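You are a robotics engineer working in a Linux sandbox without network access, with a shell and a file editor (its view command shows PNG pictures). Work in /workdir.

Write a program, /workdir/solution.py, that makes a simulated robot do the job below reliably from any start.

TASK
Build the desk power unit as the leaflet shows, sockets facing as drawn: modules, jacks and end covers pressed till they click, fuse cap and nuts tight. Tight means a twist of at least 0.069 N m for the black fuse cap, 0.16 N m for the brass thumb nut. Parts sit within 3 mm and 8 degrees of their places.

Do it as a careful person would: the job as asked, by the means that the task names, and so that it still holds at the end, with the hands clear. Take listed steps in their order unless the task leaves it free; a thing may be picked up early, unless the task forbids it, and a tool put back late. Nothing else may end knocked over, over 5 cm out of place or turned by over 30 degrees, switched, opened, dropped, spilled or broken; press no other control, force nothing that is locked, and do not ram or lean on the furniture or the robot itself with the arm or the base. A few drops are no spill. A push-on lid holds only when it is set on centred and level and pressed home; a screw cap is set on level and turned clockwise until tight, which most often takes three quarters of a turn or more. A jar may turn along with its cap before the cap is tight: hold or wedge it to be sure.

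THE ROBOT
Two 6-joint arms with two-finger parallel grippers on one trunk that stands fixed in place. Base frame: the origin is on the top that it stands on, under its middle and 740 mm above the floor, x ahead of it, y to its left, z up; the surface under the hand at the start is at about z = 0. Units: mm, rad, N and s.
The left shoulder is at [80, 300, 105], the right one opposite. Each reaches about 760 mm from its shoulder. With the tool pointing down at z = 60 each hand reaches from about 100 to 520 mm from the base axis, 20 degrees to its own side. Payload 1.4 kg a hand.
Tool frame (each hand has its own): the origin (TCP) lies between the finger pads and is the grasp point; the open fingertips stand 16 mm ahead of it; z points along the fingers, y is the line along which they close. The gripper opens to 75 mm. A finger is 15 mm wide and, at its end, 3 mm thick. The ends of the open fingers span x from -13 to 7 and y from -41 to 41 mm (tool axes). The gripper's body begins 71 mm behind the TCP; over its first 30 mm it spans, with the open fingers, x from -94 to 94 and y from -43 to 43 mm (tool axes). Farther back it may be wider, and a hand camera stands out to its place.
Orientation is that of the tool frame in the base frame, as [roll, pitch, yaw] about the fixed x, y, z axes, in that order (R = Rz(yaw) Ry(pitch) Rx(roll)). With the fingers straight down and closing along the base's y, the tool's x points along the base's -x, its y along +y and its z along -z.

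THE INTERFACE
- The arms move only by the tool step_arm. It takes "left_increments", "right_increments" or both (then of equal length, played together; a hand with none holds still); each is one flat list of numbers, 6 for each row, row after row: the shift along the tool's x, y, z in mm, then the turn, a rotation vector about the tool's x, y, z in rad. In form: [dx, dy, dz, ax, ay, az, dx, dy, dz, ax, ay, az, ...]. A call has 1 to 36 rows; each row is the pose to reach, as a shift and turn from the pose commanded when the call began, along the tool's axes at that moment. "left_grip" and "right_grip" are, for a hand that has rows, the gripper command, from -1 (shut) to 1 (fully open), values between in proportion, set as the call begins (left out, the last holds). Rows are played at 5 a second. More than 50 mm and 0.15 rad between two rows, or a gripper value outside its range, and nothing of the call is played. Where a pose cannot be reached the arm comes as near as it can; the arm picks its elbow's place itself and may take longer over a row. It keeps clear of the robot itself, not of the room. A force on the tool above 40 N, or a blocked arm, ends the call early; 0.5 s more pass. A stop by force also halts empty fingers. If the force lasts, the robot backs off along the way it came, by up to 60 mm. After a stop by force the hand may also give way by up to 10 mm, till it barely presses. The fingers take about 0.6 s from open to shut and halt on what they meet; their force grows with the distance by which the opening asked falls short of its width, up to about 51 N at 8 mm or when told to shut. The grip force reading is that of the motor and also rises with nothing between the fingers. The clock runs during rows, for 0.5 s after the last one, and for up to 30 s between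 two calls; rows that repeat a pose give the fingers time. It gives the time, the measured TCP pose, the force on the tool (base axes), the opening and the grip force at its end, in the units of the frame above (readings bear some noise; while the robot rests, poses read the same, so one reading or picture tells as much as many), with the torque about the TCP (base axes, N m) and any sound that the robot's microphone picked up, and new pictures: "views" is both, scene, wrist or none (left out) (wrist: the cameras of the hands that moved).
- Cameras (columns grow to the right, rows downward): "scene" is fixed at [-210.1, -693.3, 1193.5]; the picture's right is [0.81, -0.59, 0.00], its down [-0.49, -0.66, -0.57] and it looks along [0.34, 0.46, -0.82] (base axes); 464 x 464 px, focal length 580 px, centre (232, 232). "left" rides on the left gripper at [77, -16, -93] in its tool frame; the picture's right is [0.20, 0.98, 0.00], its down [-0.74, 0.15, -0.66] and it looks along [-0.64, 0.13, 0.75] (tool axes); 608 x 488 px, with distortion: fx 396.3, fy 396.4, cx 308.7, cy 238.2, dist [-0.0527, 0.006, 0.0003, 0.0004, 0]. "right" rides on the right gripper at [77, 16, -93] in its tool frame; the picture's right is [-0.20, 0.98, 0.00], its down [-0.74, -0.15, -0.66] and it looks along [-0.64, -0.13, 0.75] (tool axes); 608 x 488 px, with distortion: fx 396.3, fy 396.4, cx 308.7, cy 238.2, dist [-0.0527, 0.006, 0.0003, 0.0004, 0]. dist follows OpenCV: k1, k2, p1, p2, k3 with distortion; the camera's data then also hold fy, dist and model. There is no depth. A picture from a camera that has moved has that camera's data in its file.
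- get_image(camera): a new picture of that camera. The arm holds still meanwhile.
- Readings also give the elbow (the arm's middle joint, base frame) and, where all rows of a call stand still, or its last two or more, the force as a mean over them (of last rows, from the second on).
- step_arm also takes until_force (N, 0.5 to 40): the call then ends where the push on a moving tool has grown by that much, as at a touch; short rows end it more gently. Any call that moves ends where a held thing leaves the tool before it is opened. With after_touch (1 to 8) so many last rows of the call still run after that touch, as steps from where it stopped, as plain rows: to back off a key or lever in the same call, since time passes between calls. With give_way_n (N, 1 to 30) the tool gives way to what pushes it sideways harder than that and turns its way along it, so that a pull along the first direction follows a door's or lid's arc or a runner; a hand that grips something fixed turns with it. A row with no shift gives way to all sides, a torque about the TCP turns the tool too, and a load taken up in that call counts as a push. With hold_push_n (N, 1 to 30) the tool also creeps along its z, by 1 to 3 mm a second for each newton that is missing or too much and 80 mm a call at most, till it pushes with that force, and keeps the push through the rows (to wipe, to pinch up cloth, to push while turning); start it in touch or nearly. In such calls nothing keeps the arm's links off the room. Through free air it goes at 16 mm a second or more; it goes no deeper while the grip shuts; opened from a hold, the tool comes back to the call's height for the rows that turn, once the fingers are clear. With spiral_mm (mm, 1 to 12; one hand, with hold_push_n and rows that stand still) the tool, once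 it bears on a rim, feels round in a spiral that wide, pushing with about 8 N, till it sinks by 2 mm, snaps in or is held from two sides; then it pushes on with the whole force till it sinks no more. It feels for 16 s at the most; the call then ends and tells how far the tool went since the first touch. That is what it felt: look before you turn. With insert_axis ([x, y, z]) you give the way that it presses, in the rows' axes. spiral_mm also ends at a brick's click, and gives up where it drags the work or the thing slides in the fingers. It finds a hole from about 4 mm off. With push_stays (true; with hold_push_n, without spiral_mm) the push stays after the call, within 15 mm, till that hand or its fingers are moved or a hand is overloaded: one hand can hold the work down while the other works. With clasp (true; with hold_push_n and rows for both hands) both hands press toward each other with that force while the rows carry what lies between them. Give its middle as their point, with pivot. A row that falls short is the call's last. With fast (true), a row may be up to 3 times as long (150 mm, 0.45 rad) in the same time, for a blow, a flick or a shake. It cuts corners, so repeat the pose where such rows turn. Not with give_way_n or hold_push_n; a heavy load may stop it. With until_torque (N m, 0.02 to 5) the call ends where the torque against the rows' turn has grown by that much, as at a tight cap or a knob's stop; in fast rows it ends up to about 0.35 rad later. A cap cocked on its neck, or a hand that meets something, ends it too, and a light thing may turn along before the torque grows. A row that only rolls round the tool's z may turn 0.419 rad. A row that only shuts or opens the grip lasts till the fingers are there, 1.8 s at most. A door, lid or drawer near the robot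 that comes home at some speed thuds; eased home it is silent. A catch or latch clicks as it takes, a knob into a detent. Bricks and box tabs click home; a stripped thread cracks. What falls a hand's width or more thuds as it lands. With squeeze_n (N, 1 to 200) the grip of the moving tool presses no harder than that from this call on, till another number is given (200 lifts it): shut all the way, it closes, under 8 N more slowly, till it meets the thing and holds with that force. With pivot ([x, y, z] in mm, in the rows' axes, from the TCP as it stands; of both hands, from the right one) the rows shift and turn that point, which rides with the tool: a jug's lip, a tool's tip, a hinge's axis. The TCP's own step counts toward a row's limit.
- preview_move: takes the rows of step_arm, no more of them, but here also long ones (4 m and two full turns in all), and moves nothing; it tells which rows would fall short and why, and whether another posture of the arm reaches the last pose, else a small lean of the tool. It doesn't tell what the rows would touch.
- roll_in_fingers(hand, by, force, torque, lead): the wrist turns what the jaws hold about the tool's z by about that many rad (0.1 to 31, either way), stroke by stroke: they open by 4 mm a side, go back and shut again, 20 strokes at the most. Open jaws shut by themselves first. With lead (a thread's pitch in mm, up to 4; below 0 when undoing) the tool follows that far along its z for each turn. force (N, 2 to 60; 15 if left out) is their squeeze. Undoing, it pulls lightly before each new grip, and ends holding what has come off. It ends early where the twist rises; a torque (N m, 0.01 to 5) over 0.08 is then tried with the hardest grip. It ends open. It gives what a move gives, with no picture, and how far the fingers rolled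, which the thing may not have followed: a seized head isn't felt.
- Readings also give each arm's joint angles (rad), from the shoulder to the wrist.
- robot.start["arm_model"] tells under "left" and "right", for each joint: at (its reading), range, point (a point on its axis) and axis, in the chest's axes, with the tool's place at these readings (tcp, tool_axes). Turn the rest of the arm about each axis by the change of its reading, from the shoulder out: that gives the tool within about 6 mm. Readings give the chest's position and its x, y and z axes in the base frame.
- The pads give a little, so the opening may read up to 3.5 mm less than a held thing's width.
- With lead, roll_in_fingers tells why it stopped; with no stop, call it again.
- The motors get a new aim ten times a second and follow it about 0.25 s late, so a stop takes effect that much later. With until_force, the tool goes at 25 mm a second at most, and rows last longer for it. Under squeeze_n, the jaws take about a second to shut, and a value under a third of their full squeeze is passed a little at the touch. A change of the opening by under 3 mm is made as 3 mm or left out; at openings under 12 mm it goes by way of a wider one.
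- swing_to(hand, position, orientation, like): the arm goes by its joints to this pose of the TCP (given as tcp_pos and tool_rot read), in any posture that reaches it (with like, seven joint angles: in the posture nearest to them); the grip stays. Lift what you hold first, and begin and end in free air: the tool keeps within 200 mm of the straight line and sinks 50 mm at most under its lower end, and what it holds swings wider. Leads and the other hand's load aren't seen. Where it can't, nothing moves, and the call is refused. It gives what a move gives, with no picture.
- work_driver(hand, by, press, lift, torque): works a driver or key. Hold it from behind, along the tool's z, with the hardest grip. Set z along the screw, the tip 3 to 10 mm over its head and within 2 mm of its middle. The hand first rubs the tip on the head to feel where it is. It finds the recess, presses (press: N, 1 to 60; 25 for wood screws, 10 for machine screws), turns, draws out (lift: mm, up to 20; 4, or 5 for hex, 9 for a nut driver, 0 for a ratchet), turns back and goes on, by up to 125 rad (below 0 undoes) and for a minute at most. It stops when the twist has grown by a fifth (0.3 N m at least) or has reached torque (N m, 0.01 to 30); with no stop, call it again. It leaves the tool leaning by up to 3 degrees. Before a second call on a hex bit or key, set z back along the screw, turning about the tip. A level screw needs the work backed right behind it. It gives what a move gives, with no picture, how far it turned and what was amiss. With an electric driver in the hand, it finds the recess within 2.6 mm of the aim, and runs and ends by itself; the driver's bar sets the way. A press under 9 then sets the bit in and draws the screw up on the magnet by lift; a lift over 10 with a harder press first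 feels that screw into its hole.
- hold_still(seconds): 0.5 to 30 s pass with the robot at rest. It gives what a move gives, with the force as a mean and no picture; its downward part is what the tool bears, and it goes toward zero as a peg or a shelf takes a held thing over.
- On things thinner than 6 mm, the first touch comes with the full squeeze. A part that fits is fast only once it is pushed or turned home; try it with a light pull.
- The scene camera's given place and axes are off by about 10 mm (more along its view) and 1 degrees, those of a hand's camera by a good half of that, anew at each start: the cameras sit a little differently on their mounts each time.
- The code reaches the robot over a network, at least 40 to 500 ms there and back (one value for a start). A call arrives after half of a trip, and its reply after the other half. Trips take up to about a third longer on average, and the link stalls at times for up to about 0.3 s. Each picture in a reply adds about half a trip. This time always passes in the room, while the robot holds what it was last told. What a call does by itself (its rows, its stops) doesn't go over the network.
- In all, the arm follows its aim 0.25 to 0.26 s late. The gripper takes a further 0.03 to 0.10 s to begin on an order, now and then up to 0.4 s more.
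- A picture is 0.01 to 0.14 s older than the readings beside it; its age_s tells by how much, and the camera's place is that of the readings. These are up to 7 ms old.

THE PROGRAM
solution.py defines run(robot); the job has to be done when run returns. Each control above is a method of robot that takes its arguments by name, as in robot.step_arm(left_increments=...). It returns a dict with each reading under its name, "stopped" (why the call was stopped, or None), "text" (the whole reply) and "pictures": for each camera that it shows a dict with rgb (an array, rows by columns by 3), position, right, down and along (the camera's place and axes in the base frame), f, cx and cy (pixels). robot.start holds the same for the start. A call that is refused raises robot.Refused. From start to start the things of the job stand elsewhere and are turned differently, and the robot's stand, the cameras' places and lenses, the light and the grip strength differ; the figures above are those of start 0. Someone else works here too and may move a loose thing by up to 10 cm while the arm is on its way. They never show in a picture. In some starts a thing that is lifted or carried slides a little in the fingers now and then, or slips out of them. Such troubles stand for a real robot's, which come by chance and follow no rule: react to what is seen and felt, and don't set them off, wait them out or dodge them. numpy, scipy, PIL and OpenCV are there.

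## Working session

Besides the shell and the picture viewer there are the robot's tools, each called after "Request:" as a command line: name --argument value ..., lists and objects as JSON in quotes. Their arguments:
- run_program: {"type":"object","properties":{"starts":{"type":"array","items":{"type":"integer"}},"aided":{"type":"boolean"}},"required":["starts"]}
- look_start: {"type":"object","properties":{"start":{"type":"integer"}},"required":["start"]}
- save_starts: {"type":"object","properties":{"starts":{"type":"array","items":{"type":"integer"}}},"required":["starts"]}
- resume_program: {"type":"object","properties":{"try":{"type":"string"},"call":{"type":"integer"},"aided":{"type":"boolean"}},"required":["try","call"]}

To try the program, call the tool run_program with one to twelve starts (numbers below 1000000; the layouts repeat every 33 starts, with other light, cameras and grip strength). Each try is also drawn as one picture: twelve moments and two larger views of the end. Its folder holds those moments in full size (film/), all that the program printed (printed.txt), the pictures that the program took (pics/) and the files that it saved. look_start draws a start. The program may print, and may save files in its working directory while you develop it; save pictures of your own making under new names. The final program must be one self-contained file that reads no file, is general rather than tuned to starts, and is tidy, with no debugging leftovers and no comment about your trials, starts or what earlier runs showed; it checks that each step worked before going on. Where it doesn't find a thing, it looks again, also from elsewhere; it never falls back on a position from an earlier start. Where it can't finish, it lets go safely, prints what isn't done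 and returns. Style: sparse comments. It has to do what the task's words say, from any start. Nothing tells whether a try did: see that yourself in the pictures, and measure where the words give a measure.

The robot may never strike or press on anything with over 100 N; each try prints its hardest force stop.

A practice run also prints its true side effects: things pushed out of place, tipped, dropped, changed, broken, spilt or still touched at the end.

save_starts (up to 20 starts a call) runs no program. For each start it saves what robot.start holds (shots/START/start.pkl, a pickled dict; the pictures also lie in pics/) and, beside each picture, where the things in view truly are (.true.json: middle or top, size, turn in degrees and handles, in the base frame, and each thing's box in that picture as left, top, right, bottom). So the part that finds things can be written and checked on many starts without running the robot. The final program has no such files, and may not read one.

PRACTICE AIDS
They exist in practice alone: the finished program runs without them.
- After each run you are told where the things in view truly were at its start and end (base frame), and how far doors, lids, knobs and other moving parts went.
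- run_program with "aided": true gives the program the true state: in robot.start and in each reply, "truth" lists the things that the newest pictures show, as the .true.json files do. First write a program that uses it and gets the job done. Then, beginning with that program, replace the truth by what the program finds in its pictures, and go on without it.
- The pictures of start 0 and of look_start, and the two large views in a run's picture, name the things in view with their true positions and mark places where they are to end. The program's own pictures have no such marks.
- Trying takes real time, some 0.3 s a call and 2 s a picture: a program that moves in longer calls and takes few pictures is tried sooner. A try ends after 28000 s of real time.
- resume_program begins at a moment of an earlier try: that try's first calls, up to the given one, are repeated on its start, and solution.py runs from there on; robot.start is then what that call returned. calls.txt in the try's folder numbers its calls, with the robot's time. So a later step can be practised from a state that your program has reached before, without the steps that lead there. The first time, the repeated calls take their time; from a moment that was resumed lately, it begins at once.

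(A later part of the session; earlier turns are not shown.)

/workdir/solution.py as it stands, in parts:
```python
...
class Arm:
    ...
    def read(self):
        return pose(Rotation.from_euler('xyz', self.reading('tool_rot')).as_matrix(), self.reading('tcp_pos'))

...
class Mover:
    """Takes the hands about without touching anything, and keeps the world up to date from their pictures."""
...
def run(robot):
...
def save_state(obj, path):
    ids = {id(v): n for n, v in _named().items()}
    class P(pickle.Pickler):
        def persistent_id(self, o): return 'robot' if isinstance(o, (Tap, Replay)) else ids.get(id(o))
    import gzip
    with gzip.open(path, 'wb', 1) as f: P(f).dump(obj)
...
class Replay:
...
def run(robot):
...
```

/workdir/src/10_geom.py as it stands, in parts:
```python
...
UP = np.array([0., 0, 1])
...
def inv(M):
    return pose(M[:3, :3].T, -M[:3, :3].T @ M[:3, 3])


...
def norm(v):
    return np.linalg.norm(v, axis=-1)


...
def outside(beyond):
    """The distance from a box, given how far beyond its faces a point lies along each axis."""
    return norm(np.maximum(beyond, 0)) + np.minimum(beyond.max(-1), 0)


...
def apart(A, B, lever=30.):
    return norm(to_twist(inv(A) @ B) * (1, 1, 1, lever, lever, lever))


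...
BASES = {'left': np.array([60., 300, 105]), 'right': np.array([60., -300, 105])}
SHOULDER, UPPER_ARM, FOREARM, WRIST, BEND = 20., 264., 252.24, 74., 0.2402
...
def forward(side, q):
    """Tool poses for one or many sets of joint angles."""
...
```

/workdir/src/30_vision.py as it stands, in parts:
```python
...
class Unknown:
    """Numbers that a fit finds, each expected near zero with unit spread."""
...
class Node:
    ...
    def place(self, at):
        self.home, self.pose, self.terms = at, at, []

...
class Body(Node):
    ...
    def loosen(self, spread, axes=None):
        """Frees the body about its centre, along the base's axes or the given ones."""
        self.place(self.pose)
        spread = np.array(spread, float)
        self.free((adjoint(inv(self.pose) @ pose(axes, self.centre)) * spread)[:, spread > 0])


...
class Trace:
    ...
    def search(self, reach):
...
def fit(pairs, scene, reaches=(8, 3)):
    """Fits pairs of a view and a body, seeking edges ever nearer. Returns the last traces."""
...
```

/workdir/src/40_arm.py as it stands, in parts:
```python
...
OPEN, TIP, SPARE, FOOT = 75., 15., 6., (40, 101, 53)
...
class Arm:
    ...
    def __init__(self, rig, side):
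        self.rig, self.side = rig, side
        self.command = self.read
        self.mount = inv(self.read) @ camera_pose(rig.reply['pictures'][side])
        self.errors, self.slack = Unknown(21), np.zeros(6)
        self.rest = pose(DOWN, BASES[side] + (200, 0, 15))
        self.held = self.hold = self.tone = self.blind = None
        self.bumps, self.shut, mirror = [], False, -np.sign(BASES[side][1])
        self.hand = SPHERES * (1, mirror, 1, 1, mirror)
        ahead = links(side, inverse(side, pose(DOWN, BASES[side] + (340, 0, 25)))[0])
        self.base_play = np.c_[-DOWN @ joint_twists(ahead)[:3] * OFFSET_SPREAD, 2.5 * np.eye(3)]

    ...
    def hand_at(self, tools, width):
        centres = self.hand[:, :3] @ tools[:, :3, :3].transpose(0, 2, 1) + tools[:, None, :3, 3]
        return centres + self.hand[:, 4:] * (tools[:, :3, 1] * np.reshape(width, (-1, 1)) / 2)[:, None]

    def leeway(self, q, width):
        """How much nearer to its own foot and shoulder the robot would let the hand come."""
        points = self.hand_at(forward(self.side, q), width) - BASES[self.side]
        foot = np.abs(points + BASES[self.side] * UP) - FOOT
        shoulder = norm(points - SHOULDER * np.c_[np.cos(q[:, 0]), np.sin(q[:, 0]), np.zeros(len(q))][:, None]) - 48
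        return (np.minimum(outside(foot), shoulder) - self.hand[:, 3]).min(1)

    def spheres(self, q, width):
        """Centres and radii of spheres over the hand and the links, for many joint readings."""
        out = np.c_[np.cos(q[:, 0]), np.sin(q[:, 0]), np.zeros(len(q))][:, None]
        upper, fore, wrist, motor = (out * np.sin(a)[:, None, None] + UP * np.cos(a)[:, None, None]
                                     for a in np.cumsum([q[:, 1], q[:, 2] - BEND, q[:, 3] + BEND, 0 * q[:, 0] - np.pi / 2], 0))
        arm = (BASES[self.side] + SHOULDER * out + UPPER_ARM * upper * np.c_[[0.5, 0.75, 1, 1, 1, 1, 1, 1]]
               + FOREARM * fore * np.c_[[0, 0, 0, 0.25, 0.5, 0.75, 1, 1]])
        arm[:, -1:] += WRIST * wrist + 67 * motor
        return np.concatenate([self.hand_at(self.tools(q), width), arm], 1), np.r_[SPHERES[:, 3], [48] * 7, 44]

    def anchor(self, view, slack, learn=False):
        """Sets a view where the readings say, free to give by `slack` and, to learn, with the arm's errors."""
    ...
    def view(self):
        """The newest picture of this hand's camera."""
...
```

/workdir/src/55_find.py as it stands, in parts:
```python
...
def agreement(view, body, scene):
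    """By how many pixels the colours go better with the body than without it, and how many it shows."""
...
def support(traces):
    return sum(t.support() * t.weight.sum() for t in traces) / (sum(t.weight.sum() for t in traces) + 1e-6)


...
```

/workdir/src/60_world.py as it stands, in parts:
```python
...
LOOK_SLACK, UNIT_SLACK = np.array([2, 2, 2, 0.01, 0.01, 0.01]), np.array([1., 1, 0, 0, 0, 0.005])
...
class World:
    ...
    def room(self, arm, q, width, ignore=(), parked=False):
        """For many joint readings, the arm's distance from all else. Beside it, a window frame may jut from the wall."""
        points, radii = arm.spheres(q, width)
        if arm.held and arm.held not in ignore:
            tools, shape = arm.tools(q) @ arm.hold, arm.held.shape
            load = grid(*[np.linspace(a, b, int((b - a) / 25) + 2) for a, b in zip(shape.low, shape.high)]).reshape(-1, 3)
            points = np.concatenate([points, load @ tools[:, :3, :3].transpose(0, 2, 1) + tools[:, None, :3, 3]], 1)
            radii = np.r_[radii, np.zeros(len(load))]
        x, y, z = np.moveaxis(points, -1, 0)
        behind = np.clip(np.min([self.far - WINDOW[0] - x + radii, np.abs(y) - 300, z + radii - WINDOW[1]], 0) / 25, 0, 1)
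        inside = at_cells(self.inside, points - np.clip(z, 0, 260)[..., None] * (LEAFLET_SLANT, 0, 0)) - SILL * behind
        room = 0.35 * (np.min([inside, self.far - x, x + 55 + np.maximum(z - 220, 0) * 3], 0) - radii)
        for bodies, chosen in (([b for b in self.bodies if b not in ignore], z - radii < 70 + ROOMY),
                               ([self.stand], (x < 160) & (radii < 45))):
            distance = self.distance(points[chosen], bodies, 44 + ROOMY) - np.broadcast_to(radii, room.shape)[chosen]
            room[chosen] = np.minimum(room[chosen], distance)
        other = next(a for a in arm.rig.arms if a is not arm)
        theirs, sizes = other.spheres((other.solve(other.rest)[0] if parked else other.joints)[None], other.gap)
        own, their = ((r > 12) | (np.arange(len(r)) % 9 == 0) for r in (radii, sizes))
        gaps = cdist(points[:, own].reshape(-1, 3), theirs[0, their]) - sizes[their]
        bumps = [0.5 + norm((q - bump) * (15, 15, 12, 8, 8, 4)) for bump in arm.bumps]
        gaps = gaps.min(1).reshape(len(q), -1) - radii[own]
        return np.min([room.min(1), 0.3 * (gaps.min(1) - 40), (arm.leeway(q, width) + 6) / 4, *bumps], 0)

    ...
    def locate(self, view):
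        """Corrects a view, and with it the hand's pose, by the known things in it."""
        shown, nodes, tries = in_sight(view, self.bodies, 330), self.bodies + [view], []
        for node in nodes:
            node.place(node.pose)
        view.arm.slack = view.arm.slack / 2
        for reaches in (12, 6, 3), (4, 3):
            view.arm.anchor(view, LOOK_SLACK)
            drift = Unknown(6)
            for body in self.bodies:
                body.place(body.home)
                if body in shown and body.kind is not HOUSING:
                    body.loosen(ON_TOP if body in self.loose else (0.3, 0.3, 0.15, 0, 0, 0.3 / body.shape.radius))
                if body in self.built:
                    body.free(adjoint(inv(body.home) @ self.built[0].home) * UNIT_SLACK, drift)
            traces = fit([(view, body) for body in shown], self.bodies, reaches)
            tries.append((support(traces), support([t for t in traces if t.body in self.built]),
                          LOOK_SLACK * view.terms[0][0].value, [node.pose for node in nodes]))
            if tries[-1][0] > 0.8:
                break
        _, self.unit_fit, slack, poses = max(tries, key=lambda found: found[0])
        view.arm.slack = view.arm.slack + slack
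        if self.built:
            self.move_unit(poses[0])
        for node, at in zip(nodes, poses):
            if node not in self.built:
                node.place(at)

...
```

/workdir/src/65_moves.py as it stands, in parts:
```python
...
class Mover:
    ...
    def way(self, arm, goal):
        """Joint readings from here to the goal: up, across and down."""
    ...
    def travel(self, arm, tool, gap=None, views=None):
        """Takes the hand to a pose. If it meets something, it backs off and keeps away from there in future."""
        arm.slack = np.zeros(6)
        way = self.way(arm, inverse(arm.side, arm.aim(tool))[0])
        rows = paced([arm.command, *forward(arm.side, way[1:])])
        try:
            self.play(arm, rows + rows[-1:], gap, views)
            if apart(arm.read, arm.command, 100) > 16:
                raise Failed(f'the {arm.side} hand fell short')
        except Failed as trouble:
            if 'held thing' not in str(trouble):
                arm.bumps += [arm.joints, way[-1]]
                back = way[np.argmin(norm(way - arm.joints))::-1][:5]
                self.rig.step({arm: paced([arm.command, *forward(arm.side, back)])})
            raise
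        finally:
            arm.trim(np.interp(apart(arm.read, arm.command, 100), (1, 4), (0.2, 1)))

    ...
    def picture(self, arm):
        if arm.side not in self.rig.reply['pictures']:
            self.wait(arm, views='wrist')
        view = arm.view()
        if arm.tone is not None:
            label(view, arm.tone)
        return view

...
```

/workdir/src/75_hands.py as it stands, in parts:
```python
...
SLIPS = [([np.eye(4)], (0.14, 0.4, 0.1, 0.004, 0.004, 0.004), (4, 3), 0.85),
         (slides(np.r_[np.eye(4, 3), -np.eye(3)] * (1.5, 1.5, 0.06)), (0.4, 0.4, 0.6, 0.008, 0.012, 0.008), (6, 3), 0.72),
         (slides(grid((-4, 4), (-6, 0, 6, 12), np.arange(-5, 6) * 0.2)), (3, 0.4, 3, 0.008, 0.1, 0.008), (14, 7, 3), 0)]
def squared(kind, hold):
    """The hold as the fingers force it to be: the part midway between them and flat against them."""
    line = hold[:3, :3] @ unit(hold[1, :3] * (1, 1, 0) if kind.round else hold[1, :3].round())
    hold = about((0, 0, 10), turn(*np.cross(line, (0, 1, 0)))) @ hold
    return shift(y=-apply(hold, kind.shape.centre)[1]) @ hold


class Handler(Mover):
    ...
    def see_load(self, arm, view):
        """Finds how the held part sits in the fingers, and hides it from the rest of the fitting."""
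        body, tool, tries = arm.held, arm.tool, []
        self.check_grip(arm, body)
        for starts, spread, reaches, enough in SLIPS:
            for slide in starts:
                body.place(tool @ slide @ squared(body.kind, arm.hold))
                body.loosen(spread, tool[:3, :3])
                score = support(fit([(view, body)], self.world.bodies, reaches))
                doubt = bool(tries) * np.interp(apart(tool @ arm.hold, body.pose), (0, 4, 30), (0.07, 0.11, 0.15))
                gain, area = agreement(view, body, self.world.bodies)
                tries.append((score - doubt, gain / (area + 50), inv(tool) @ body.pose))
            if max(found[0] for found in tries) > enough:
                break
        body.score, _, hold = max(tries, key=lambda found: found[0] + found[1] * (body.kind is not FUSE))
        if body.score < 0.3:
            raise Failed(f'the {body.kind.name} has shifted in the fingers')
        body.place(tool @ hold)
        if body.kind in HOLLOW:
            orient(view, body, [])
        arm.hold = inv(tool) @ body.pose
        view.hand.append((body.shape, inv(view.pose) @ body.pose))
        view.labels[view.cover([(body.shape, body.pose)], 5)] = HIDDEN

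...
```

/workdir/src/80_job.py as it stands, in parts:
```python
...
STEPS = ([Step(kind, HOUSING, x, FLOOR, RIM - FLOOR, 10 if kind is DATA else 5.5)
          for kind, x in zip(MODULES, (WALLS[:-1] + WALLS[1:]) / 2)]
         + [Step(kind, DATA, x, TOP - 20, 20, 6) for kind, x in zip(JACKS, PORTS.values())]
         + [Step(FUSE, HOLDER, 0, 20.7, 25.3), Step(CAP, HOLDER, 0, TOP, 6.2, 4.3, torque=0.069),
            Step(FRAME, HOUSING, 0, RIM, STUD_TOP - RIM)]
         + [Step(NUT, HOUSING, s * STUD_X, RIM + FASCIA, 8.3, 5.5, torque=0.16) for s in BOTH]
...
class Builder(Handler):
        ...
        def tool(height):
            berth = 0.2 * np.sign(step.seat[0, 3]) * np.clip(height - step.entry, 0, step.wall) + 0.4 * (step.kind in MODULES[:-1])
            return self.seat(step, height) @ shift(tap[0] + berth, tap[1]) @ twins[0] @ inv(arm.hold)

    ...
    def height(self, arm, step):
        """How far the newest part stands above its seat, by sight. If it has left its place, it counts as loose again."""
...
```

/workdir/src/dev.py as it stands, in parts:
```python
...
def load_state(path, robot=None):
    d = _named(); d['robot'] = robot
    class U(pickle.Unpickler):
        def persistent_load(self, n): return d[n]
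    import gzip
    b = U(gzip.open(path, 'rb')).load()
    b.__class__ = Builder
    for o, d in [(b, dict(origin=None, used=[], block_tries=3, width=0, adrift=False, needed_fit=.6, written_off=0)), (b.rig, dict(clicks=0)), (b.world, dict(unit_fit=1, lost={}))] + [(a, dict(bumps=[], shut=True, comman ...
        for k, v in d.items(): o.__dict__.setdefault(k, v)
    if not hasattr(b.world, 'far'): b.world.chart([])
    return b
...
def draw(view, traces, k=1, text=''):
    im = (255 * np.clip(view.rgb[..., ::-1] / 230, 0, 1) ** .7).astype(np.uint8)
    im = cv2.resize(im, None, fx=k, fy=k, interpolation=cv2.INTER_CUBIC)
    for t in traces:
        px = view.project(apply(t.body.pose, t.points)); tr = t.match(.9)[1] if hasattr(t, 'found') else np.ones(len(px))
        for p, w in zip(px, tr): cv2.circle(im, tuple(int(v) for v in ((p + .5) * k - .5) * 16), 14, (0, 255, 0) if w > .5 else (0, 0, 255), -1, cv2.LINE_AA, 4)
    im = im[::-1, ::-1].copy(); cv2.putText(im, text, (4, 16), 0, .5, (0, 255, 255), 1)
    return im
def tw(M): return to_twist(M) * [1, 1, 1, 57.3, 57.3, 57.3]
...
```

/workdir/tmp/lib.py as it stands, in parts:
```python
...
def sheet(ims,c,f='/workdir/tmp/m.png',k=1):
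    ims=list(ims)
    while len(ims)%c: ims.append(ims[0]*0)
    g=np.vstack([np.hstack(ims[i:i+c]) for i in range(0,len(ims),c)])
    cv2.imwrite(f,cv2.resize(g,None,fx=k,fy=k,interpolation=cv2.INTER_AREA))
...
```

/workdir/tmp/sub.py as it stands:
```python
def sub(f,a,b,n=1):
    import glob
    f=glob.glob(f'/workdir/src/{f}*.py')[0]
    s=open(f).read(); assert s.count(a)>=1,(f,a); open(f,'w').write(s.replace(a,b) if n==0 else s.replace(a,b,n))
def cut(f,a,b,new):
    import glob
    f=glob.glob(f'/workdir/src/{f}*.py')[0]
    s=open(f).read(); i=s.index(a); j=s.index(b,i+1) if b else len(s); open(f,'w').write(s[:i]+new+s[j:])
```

```bash
cd /workdir/tmp; cat > rp2.py <<'E'
# rp2.py run n n n : replays a dev run, saving the state when the picture of each of these calls is first used
import os,sys
os.environ['OMP_NUM_THREADS']=os.environ['OPENBLAS_NUM_THREADS']='1'
run_,NS=sys.argv[1],set(map(int,sys.argv[2:]));D=f'/workdir/tmp/rp_{run_}';os.makedirs(D,exist_ok=True);os.chdir(D)
exec(compile(open(f'/workdir/runs/{run_}/solution.py').read(),'sol','exec'))
R=Replay('/workdir/runs/'+run_,last=max(NS))
_p=Mover.picture
def _pp(s,arm):
    v=_p(s,arm)
    if R.n in NS: NS.discard(R.n); s.last=arm; save_state(s,f'at_{R.n}.pkl')
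    return v
Mover.picture=_pp
checkpoint=lambda *a:0
snap=lambda *a:0
run(R)
E
(time python3 rp2.py 049_start5 437 440 442 445) 2>&1 | tail -5; ls rp_049_start5; cd ..; grep -E "load gap" runs/04[0-9]_start*/trace.txt | awk '{l=$0; gsub(/\[|\]/," "); if (($13>12||$13<-12)) print l}' | cut -c1-150
```

```text
End()

real	2m29.360s
user	2m28.599s
sys	0m0.704s
at_437.pkl
at_440.pkl
at_442.pkl
at_445.pkl
log.pkl
trace.txt
runs/042_start334/trace.txt:  205 load gap -0.2 sup 0.77 moved [ -4.13  -0.2    4.7    0.56 -14.04  -0.05]
runs/042_start339/trace.txt:  845 load gap -0.9 sup 0.63 moved [  2.7   -0.47  -0.97  -0.35 -12.63  -0.17]
runs/042_start347/trace.txt:  31 load gap -0.5 sup 0.80 moved [ -4.75   0.68   5.79  -0.37 -14.16   0.86]
runs/042_start358/trace.txt:  288 load gap -0.8 sup 0.42 moved [ 1.17 -0.72  6.76  0.12 25.47  0.24]
runs/042_start358/trace.txt:  289 load gap -0.8 sup 0.72 moved [ -1.33   0.33  -6.22  -0.12 -25.59  -0.28]
runs/048_start27/trace.txt:  407 load gap -0.8 sup 0.72 moved [-4.07  0.6  10.58 -0.19 28.84  0.1 ]
runs/049_start12/trace.txt:  200 load gap 0.3 sup 0.50 moved [  3.56   0.23  -9.09   0.09 -21.75  -0.31]
runs/049_start22/trace.txt:  130 load gap 0.4 sup 0.59 moved [-7.55  0.47  2.79 -1.81 41.79  0.65]
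runs/049_start22/trace.txt:  376 load gap -0.8 sup 0.57 moved [-0.9  -0.74  7.28  0.12 48.13 -0.05]
runs/049_start22/trace.txt:  377 load gap -0.8 sup 0.64 moved [  0.82   0.25  -7.62  -0.08 -37.55   0.06]
runs/049_start27/trace.txt:  1039 load gap -0.2 sup 0.98 moved [ -0.55  -0.36   0.04  -0.09 179.92  -0.14]
runs/049_start5/trace.txt:  437 load gap -0.8 sup 0.83 moved [-1.34 -0.2  11.08 -0.18 33.68  0.14]
```

```bash
cd /workdir/tmp; (python3 rp2.py 049_start22 130 376 377 >/dev/null 2>&1 &) ; (python3 rp2.py 048_start27 407 >/dev/null 2>&1 &) ; cat > q4.py <<'E'
exec(open('/workdir/tmp/lib.py').read())
def study(f):
    b=load_state(f); arm=b.last; view=b.picture(arm); body,tool=arm.held,arm.tool; out=[]; print(f,body.kind.name)
    for lvl,(starts, spread, reaches, enough) in enumerate(SLIPS):
        T=[]
        for slide in starts:
            body.place(tool @ slide @ squared(body.kind, arm.hold)); body.loosen(spread, tool[:3, :3])
            tr=fit([(view, body)], b.world.bodies, reaches); s=support(tr); g,a=agreement(view, body, b.world.bodies)
            T.append((s,g,a,apart(tool@arm.hold,body.pose),sum(t.weight.sum() for t in tr),draw(view,tr,2)))
        T.sort(key=lambda t:-t[0])
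        for t in T[:3]: print(lvl,np.round(t[:5],2))
        out.append(T[0][5][300:760,400:860])
    return out
if __name__=='__main__': sheet(sum((study(f) for f in sys.argv[1:]),[]),3)
E
python3 q4.py rp_049_start5/at_437.pkl; sed -n '/^def agreement/,/^def /p' ../src/55_find.py ../src/35_colour.py;  for r in "042_start358 288" "048_start27 407" "049_start22 376" "049_start22 130" "049_start12 200"; do set -- $r; echo "== $r"; grep -B4 -A7 -E "^  $2 load" ../runs/$1/trace.txt | grep -v " look " | cut -c1-140; done
```

```text
rp_049_start5/at_437.pkl orange jack
0 [   0.71 2231.04 2426.19    0.31   28.38]
1 [   0.74 2189.41 2340.04    1.61   27.96]
1 [   0.74 2208.14 2376.81    1.42   27.97]
1 [   0.74 2140.38 2334.48    1.06   28.  ]
2 [   0.97 1597.56 1637.45   25.24    7.13]
2 [   0.96 1607.76 1633.77   19.27    7.11]
2 [   0.96 1660.48 1689.96   28.32    6.14]
def agreement(view, body, scene):
    """By how many pixels the colours go better with the body than without it, and how many it shows."""
    outline = view.project(apply(body.pose, body.shape.points))
    low, high = np.clip(outline.min(0), 0, view.size), np.clip(outline.max(0), 0, view.size)
    step = max(np.sqrt(np.prod(high - low) / 900), 1)
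    pixels = grid(np.arange(low[0], high[0], step), np.arange(low[1], high[1], step)).reshape(-1, 2)
    _, _, paint, owner = view.cast(pixels, [body] + [b for b in scene if b is not body])
    labels = view.label_at(pixels)
    own = (owner == 0) & (MISFIT[0, labels] + MISFIT[paint, labels] > 0)
    return np.array([(MISFIT[0, labels] - MISFIT[paint, labels])[own].sum(), own.sum()]) * step ** 2


def near(bodies, spot, reach):
== 042_start358 288
  285 inspect green jack True [ 0.    0.01  0.01  0.04  0.   -0.  ] green jack 0.64
  286 glide [ 448.4 -525.5   21.4] miss [-0.  -0.6  0.6] [ 0.  -0.1  0.2] F [-0.1, -0.2, 1.5]
  287 wait (5, 0) {'squeeze_n': 30} moved [-0.6  0.4 -0.5] gap 15.9 27.2 F [0.9, -0.6, 1.3]
  288 glide [ 447.5 -525.4   64.2] miss [-0.4 -0.3 -1.7] [ 0.1  0.  -0.1] F [0.4, 0.1, -2.2]
  288 load gap -0.8 sup 0.42 moved [ 1.17 -0.72  6.76  0.12 25.47  0.24]
 put [160.  84.   7.] up 0.0 tipped 0 tilt -48
  289 travel r [161.  86.  62.] miss [ 1.5  0.2 -0.9]
  289 load gap -0.8 sup 0.72 moved [ -1.33   0.33  -6.22  -0.12 -25.59  -0.28]
 put [152.  87.   7.] up 0.0 tipped 0 tilt -22
  290 travel r [158.  96.  62.] miss [ 0.6 -0.   0.5]
  290 load gap -0.8 sup 0.84 moved [ 0.02 -0.04 -0.    0.02  0.03  0.05]
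== 048_start27 407
  404 inspect green jack True [ 0.02  0.    0.    0.    0.   -0.16] green jack 1.28
  405 glide [260.2 436.6  24.9] miss [ 0.6  0.8 -0.3] [ 0.4 -0.1 -0.1] F [0.9, -0.7, 1.5]
  406 wait (5, 0) {'squeeze_n': 30} moved [-0.2 -0.2 -1.2] gap 14.0 29.5 F [0.9, -0.6, -0.8]
  407 glide [260.6 437.4  67.5] miss [ 0.6  1.  -1.2] [0.1 0.  0.1] F [0.2, -0.7, -0.6]
  407 load gap -0.8 sup 0.72 moved [-4.07  0.6  10.58 -0.19 28.84  0.1 ]
 put [260. 440.   0.] up 1.0 tipped 15 tilt -44
  408 travel l [261. 423.  69.] miss [ 0.3 -0.2  0.4]
  408 load gap -0.8 sup 0.81 moved [-0.08  0.06 -0.    0.12  0.06 -0.1 ]
  409 glide [261.3 423.   27.9] miss [ 0.7 -0.3 -0.6] [0.  0.2 0.2] F [0.1, 0.6, 1.7]
  411 glide [261.8 424.2  72.2] miss [ 0.8  0.3 -1. ] [ 0.   0.  -0.1] F [-1.4, -0.1, -0.9]
 take green jack at [261. 440.  16.] up 1.0 left tilt 15 w 17 cost 1.8 via [[260.0, 440.0]]
== 049_start22 376
  373 inspect green jack True [ 0.   -0.01  0.   -0.01  0.    0.  ] green jack 1.27
  374 glide [138.5 -96.1  21.2] miss [ 0.1 -0.4  1. ] [ 0. -0. -0.] F [-0.6, -0.4, 1.3]
  375 wait (5, 0) {'squeeze_n': 30} moved [-0.9  0.4 -0.7] gap 30.2 29.0 F [-0.7, -1.5, 0.5]
  376 glide [137.6 -95.   65. ] miss [-0.   0.8 -0.5] [ 0.1 -0.   0.1] F [1.1, 0.7, -2.4]
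  376 load gap -0.8 sup 0.57 moved [-0.9  -0.74  7.28  0.12 48.13 -0.05]
 put [176. 100.   7.] up 0.0 tipped 8 tilt -48
  377 travel r [160.  85.  63.] miss [ 0.6 -0.   0.7]
  377 load gap -0.8 sup 0.64 moved [  0.82   0.25  -7.62  -0.08 -37.55   0.06]
 put [ 200. -516.    7.] up 0.0 tipped 0 tilt -18
  378 travel r [ 196. -499.   60.] miss [-0.4  0.6  0. ]
  378 load gap -0.8 sup 0.74 moved [ 0.05 -0.04  0.02  0.   -0.02 -0.05]
== 049_start22 130
  127 glide [327.7 -58.4  22.1] miss [ 0.6 -0.3  1.9] [-0. -0. -0.] F [0.0, 0.5, 1.0]
  128 glide [327.4 -58.2  20.4] miss [ 0.3 -0.1  0.2] [ 0.1 -0.  -0. ] F [0.8, -0.4, 0.9]
  129 wait (5, 0) {'squeeze_n': 45} moved [-0.2 -0.4 -0.5] gap 45.1 41.3 F [-2.0, 3.2, -0.8]
  130 glide [327.6 -58.5  62.9] miss [ 0.4  0.1 -2. ] [0.2 0.1 0.1] F [0.4, 0.3, -1.4]
  130 load gap 0.4 sup 0.59 moved [-7.55  0.47  2.79 -1.81 41.79  0.65]
 put [420. 280.  20.] up 0.1 tipped 0 tilt 37
  131 travel l [420. 255.  71.] miss [-0.7  0.7 -0.4]
  131 load gap 0.4 sup 0.76 moved [-0.01  0.77 -0.    0.68  0.   -0.35]
  132 glide [421.  252.9  33.3] miss [-0.3 -0.9  2. ] [-0.5 -0.   0.2] F [-0.2, 1.0, 4.2]
  134 glide [421.  252.7  76.3] miss [ 0.2 -0.3 -1.3] [ 0.1 -0.1  0. ] F [-0.1, 0.5, -0.9]
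 take white socket at [420. 259.  22.] up 0.1 left tilt 33 w 45 cost 1.7 via [[140.0, 100.0]]
== 049_start12 200
  197 glide [ 331.3 -110.    37.3] miss [ 1.2 -0.1 -0.1] [-0.   0.1 -0.1] F [-0.4, -0.2, 0.3]
  198 glide [ 330.  -110.6   36.9] miss [-0.1 -0.7 -0.5] [-0.1  0.3 -0.1] F [3.3, 1.3, -0.2]
  199 wait (5, 0) {'squeeze_n': 45} moved [-0.5 -0.3  1.1] gap 40.2 49.7 F [-2.7, -0.8, 1.2]
  200 glide [ 329.1 -110.5   80.9] miss [-0.4  0.4 -2.1] [ 0.  -0.1  0.1] F [1.2, 0.1, -1.8]
  200 load gap 0.3 sup 0.50 moved [  3.56   0.23  -9.09   0.09 -21.75  -0.31]
 put [ 357. -510.   20.] up 0.1 tipped 0 tilt 29
  201 travel r [ 345. -495.   67.] miss [1.5 0.1 0.1]
  201 load gap 0.3 sup 0.62 moved [-0.1  -0.43  0.07 -0.21 -0.04  0.46]
  202 glide [ 339.6 -499.8   37.5] miss [-3.5 -4.7 10.2] [-2.9  1.2  0.8] F [-1.3, 2.0, 11.4]
  204 glide [ 335.8 -500.1   81.3] miss [-2.5  0.4 -3. ] [-0.1 -0.1  0. ] F [0.4, 0.1, -1.5]
 take charger module at [ 336. -505.   22.] up 0.1 right tilt -39 w 22 cost 1.6 via [[340.0, -500.0]]
```

View /workdir/tmp/m.png

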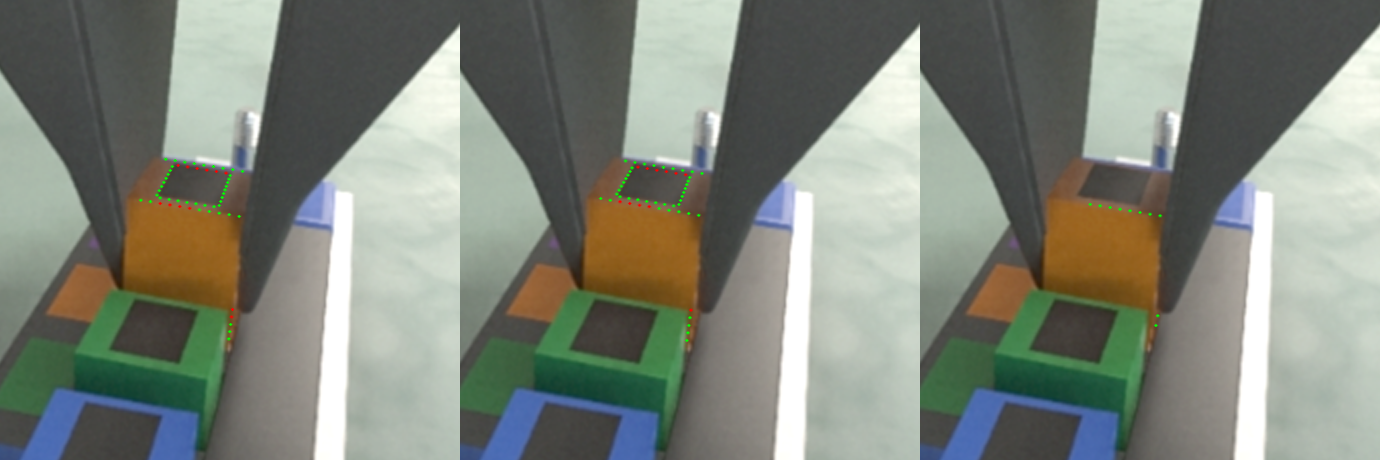

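```bash
cd /workdir/tmp; sleep 170; ls rp_049_start22 rp_048_start27; python3 q4.py rp_049_start22/at_130.pkl rp_049_start22/at_376.pkl rp_049_start22/at_377.pkl
```

```text
rp_048_start27:
log.pkl
trace.txt

rp_049_start22:
at_130.pkl
log.pkl
trace.txt
rp_049_start22/at_130.pkl white socket
0 [    0.38  7982.81 19494.       0.62    94.3 ]
1 [    0.45  8593.09 19693.16     2.65    94.32]
1 [    0.45  8611.02 19822.56     2.03    94.76]
1 [    0.42  8577.69 19273.62     0.95    93.75]
2 [    0.74 11626.65 12593.15    36.01    73.44]
2 [    0.74 13027.71 13990.      31.11   100.17]
2 [    0.72 11399.52 12351.9     40.72    62.65]Traceback (most recent call last):
  File "/workdir/tmp/q4.py", line 14, in <module>
    if __name__=='__main__': sheet(sum((study(f) for f in sys.argv[1:]),[]),3)
                                   ~~~^^^^^^^^^^^^^^^^^^^^^^^^^^^^^^^^^^^^^
  File "/workdir/tmp/q4.py", line 14, in <genexpr>
    if __name__=='__main__': sheet(sum((study(f) for f in sys.argv[1:]),[]),3)
                                        ~~~~~^^^
  File "/workdir/tmp/q4.py", line 3, in study
    b=load_state(f); arm=b.last; view=b.picture(arm); body,tool=arm.held,arm.tool; out=[]; print(f,body.kind.name)
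  File "/workdir/src/dev.py", line 29, in load_state
    b = U(gzip.open(path, 'rb')).load()
          ~~~~~~~~~^^^^^^^^^^^^
    binary_file = GzipFile(filename, gz_mode, compresslevel)
    fileobj = self.myfileobj = builtins.open(filename, mode or 'rb')
                               ~~~~~~~~~~~~~^^^^^^^^^^^^^^^^^^^^^^^^
FileNotFoundError: [Errno 2] No such file or directory: 'rp_049_start22/at_376.pkl'
```

View /workdir/tmp/m.png

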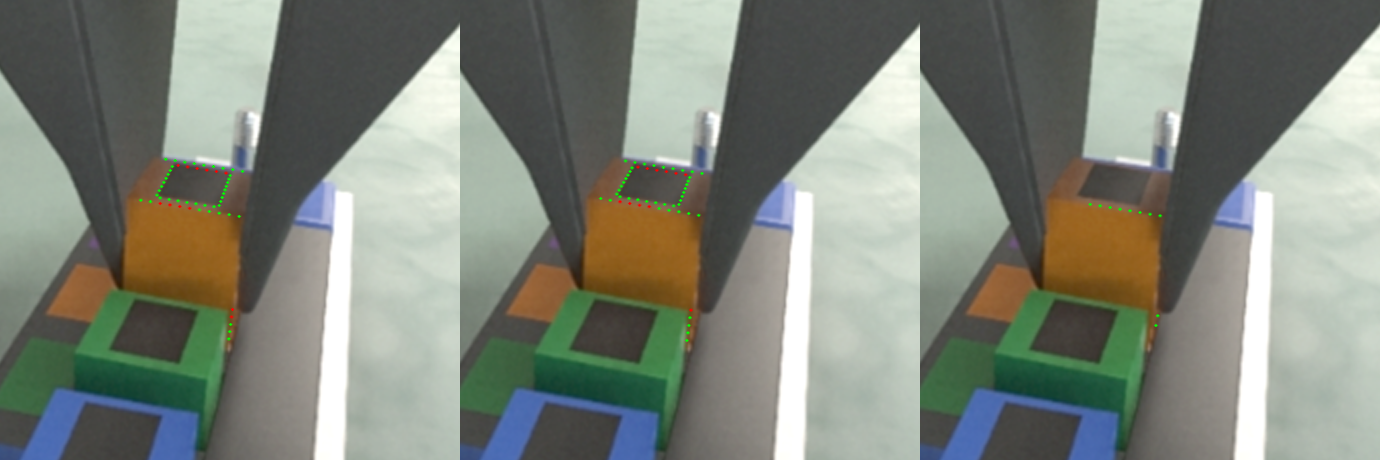

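```bash
cd /workdir; sed -n '/^class Unknown/,/^class View/p' src/30_vision.py; sed -n '/^def support/,/^def /p;/^def fit_best/,/^def /p' src/*.py; python3 - <<'E'
import re,glob,numpy as np
H=[];low=[]
for f in sorted(glob.glob('runs/04[0-9]_start*/trace.txt')):
    last=None
    for l in open(f):
        m=re.search(r'^ +(\d+) (look|HEIGHT).* unit ([\d.]+)',l)
        if m: last=float(m[3])
        if m and m[2]=='HEIGHT' or ' sight ' in l:
            H.append(last)
            if last<.76: low.append((f.split('/')[1],l.split()[0],l.split()[1],last))
print(len(H),np.percentile(H,[.5,1,2,5,10,50])); print(len(low)); print(low[:60])
E
ls tmp/rp_049_start22 tmp/rp_048_start27
```

```text
class Unknown:
    """Numbers that a fit finds, each expected near zero with unit spread."""

    def __init__(self, size):
        self.value = np.zeros(size)


class Node:
    """A pose that a fit may change: its home, moved by a matrix times each of its unknowns."""

    def __init__(self, at):
        self.place(at)

    def place(self, at):
        self.home, self.pose, self.terms = at, at, []

    def free(self, play, unknown=None):
        self.terms.append((unknown or Unknown(play.shape[1]), play))
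        self.update()

    def update(self):
        if self.terms:
            self.pose = self.home @ from_twist(sum(play @ unknown.value for unknown, play in self.terms))


class Body(Node):
    def __init__(self, kind, at, propped=False):
        super().__init__(at)
        self.kind, self.shape, self.propped = kind, kind.shape, propped
        self.merit = self.score = self.certainty = 0.

    @property
    def centre(self):
        return apply(self.pose, self.shape.centre)

    def loosen(self, spread, axes=None):
        """Frees the body about its centre, along the base's axes or the given ones."""
        self.place(self.pose)
        spread = np.array(spread, float)
        self.free((adjoint(inv(self.pose) @ pose(axes, self.centre)) * spread)[:, spread > 0])


class View(Node):
def support(traces):
    return sum(t.support() * t.weight.sum() for t in traces) / (sum(t.weight.sum() for t in traces) + 1e-6)


def in_sight(view, bodies, reach):
def fit_best(view, body, scene, starts, spread, reaches):
    """Fits a body from each of these poses, and leaves it where it fits best."""
    tries = []
    for start in starts:
        body.place(start)
        body.loosen(spread)
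        tries.append((support(fit([(view, body)], scene, reaches)), body.pose))
    body.score, at = max(tries, key=lambda pair: pair[0])
    body.place(at)


def fit_group(group, rough, views, others):
4713 [0.78 0.8  0.81 0.82 0.84 0.91]
17
[('042_start332', '685', 'sight', 0.75), ('042_start347', '54', 'HEIGHT', 0.75), ('047_start27', '68', 'HEIGHT', 0.71), ('048_start32', '43', 'sight', 0.68), ('049_start5', '442', 'HEIGHT', 0.64), ('049_start5', '445', 'HEIGHT', 0.63), ('049_start5', '448', 'HEIGHT', 0.61), ('049_start5', '451', 'HEIGHT', 0.61), ('049_start5', '454', 'HEIGHT', 0.61), ('049_start5', '457', 'HEIGHT', 0.6), ('049_start5', '460', 'HEIGHT', 0.6), ('049_start5', '463', 'HEIGHT', 0.59), ('049_start5', '466', 'HEIGHT', 0.59), ('049_start5', '469', 'HEIGHT', 0.59), ('049_start5', '472', 'HEIGHT', 0.59), ('049_start5', '475', 'HEIGHT', 0.59), ('049_start9', '47', 'sight', 0.74)]
tmp/rp_048_start27:
log.pkl
trace.txt

tmp/rp_049_start22:
at_130.pkl
log.pkl
trace.txt
```

```bash
cd /workdir; tar czf bak/src_049.tgz src; ps aux | grep rp2 | head -3; tail -2 tmp/rp_049_start22/trace.txt tmp/rp_048_start27/trace.txt | cut -c1-150; cat tmp/sub.py; cat mk
```

```text
agent     9055  0.0  0.0   4320  2660 ?        S    00:26   0:00 grep rp2
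def sub(f,a,b,n=1):
    import glob
    f=glob.glob(f'/workdir/src/{f}*.py')[0]
    s=open(f).read(); assert s.count(a)>=1,(f,a); open(f,'w').write(s.replace(a,b) if n==0 else s.replace(a,b,n))
def cut(f,a,b,new):
    import glob
    f=glob.glob(f'/workdir/src/{f}*.py')[0]
    s=open(f).read(); i=s.index(a); j=s.index(b,i+1) if b else len(s); open(f,'w').write(s[:i]+new+s[j:])
#!/bin/bash
cd /workdir; if [ -z "$1" ]; then cat src/[0-9]*.py > solution.py; else cat src/[0-9]*.py src/dev.py src/$1.py > solution.py; fi; python -m py_compile solution.py; rm -rf __pycache__tail: option used in invalid context -- 2
```

```bash
cd /workdir/tmp; tail -n 4 rp_048_start27/trace.txt | cut -c1-150; tail -n 1 rp_049_start22/trace.txt | cut -c1-100; cat > e50.py <<'E'
from sub import *
cut('40','    def leeway','    def spheres','''    def bearings(self, q):
        """For many joint readings: the ways out from the foot, along upper arm, forearm and wrist, and to the hand's motor."""
        out = np.c_[np.cos(q[:, 0]), np.sin(q[:, 0]), np.zeros(len(q))][:, None]
        angles = np.cumsum([q[:, 1], q[:, 2] - BEND, q[:, 3] + BEND, 0 * q[:, 0] - np.pi / 2], 0)[..., None, None]
        return out, *(out * np.sin(angles) + UP * np.cos(angles))

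    def leeway(self, q, width):
        """How much nearer to its own foot, shoulder and upper arm the robot would let the hand come."""
        out, upper = self.bearings(q)[:2]
        points = self.hand_at(forward(self.side, q), width) - BASES[self.side]
        foot = outside(np.abs(points + BASES[self.side] * UP) - FOOT)
        points = points - SHOULDER * out
        beside = points - upper * (points * upper).sum(2, keepdims=True).clip(0, UPPER_ARM)
        return (np.min([foot, norm(points) - 48, norm(beside) - 37], 0) - self.hand[:, 3]).min(1)

''')
cut('40','''        out = np.c_[np.cos(q[:, 0]), np.sin(q[:, 0]), np.zeros(len(q))][:, None]
        upper, fore''','        arm = (BASES','        out, upper, fore, wrist, motor = self.bearings(q)\n')
sub('40','self.bumps, self.shut, mirror = [], False,','self.bumps, self.missed, self.shut, mirror = [], [], False,')
sub('60','for bump in arm.bumps]','for bump in arm.bumps + arm.missed * parked]')
sub('65','                arm.bumps += [arm.joints, way[-1]]\n','                arm.bumps.append(arm.joints)\n                arm.missed.append(way[-1])\n')
sub('60','''        for reaches in (12, 6, 3), (4, 3):
            view.arm.anchor(view, LOOK_SLACK)
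            drift = Unknown(6)
''','''        for reaches, slid in ((12, 6, 3), 0), ((4, 3), 0), ((8, 4, 3), -7), ((8, 4, 3), 7):
            if slid and not 0 < max(found[1] for found in tries) < 0.75:
                break
            view.arm.anchor(view, LOOK_SLACK)
            drift = Unknown(6)
            drift.value[0] = slid
''')
sub('60','tries.append((support(traces), support','tries.append((support(traces) - 0.01 * abs(slid), support')
sub('60','by the known things in it."""','by the known things in it. The unit may have slid lengthwise."""')
sub('75','''                score = support(fit([(view, body)], self.world.bodies, reaches))
''','''                traces = fit([(view, body)], self.world.bodies, reaches)
                edges.append(sum(trace.weight.sum() for trace in traces) + 1)
                score = support(traces) * min(1.5 * edges[-1] / edges[0], 1)
''')
sub('75','body, tool, tries = arm.held, arm.tool, []','body, tool, tries, edges = arm.held, arm.tool, [], []')
sub('dev','dict(bumps=[],','dict(bumps=[], missed=[],')
E
python3 e50.py; grep -n "bumps" ../src/[0-9]*.py; cat > q5.py <<'E'
exec(open('/workdir/tmp/lib.py').read())
for f in sys.argv[1:]:
    b=load_state(f); arm=b.last; view=b.picture(arm); t=time.time()
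    if arm.held: h=arm.hold; b.see_load(arm,view); print(f,round(arm.held.score,2),tw(arm.hold@inv(h)))
    else:
        print(f,b.height(arm,STEPS[len(b.world.built)-2]),b.world.unit_fit,time.time()-t)
E
QUIET=0 python3 q5.py rp_049_start5/at_{437,440,442,445}.pkl rp_049_start22/at_*
```

```text
    v=_p(s,arm)
  File "sol", line 1534, in picture
  File "sol", line 906, in view
KeyError: 'left'
  275 travel l [197. -18. 176.] miss [ 0.1  0.2 -1. ]
../src/40_arm.py:86:        self.bumps, self.missed, self.shut, mirror = [], [], False, -np.sign(BASES[side][1])
../src/60_world.py:132:        bumps = [0.5 + norm((q - bump) * (15, 15, 12, 8, 8, 4)) for bump in arm.bumps + arm.missed * parked]
../src/60_world.py:134:        return np.min([room.min(1), 0.3 * (gaps.min(1) - 40), (arm.leeway(q, width) + 6) / 4, *bumps], 0)
../src/65_moves.py:62:                arm.bumps.append(arm.joints)
rp_049_start5/at_437.pkl 0.77 [-2.12 -0.53  5.88 -0.24 31.4   0.1 ]
rp_049_start5/at_440.pkl 1.4431039876114977 0.8251292288488906 0.6780900955200195
rp_049_start5/at_442.pkl 3.638449985021679 0.9003166722115917 1.5414612293243408
rp_049_start5/at_445.pkl 1.0155763704354124 0.9361642864584284 1.2925641536712646
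rp_049_start22/at_130.pkl 0.59 [-8.76  0.44  1.05 -1.81 41.79  0.65]
```

```bash
cd /workdir/tmp; sed -i 's/T.sort(key=lambda t:-t\[0\])/W0=W0 if lvl else T[0][4]; T.sort(key=lambda t:-t[0]*min(1.5*t[4]\/W0,1)-t[1]\/(t[2]+50))/' q4.py; sleep 100; ls rp_049_start22; python3 q4.py rp_049_start5/at_437.pkl $(ls rp_049_start22/at_*)
```

```text
at_130.pkl
at_376.pkl
at_377.pkl
log.pkl
trace.txt
rp_049_start5/at_437.pkl orange jack
0 [   0.71 2231.04 2426.19    0.31   28.38]
1 [   0.74 2189.41 2340.04    1.61   27.96]
1 [   0.74 2208.14 2376.81    1.42   27.97]
1 [   0.73 2211.22 2355.35    0.96   28.27]
2 [   0.9  1728.44 1779.84   19.77   22.42]
2 [   0.77 2167.19 2332.45    1.8    27.65]
2 [   0.76 2239.65 2402.79    1.48   27.77]
rp_049_start22/at_130.pkl white socket
0 [    0.38  7982.81 19494.       0.62    94.3 ]
1 [    0.45  8593.09 19693.16     2.65    94.32]
1 [    0.45  8611.02 19822.56     2.03    94.76]
1 [    0.42  8577.69 19273.62     0.95    93.75]
2 [    0.74 13027.71 13990.      31.11   100.17]
2 [    0.74 11626.65 12593.15    36.01    73.44]
2 [    0.72 11399.52 12351.9     40.72    62.65]
rp_049_start22/at_376.pkl green jack
0 [   0.69 3464.05 4494.55    0.59   39.14]
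1 [   0.7  3482.42 4422.99    1.5    38.49]
1 [   0.7  3477.95 4449.27    1.07   38.89]
1 [   0.69 3471.65 4491.8     0.66   39.1 ]
2 [   0.71 3102.76 3130.76   26.25   40.32]
2 [   0.71 3133.08 3161.71   26.06   42.55]
2 [   0.69 3443.89 3513.53   22.23   40.51]
rp_049_start22/at_377.pkl green jack
0 [   0.58 3070.31 3126.14    0.09   32.26]
1 [   0.68 3051.11 3106.49    0.69   43.59]
1 [   0.66 3095.6  3146.91    1.4    44.74]
1 [   0.67 3067.25 3158.64    0.8    38.98]
2 [   0.77 4225.05 4291.41   25.73   37.31]
2 [   0.77 4242.28 4342.01   21.1    39.29]
2 [   0.76 4193.29 4266.73   25.63   37.06]
```

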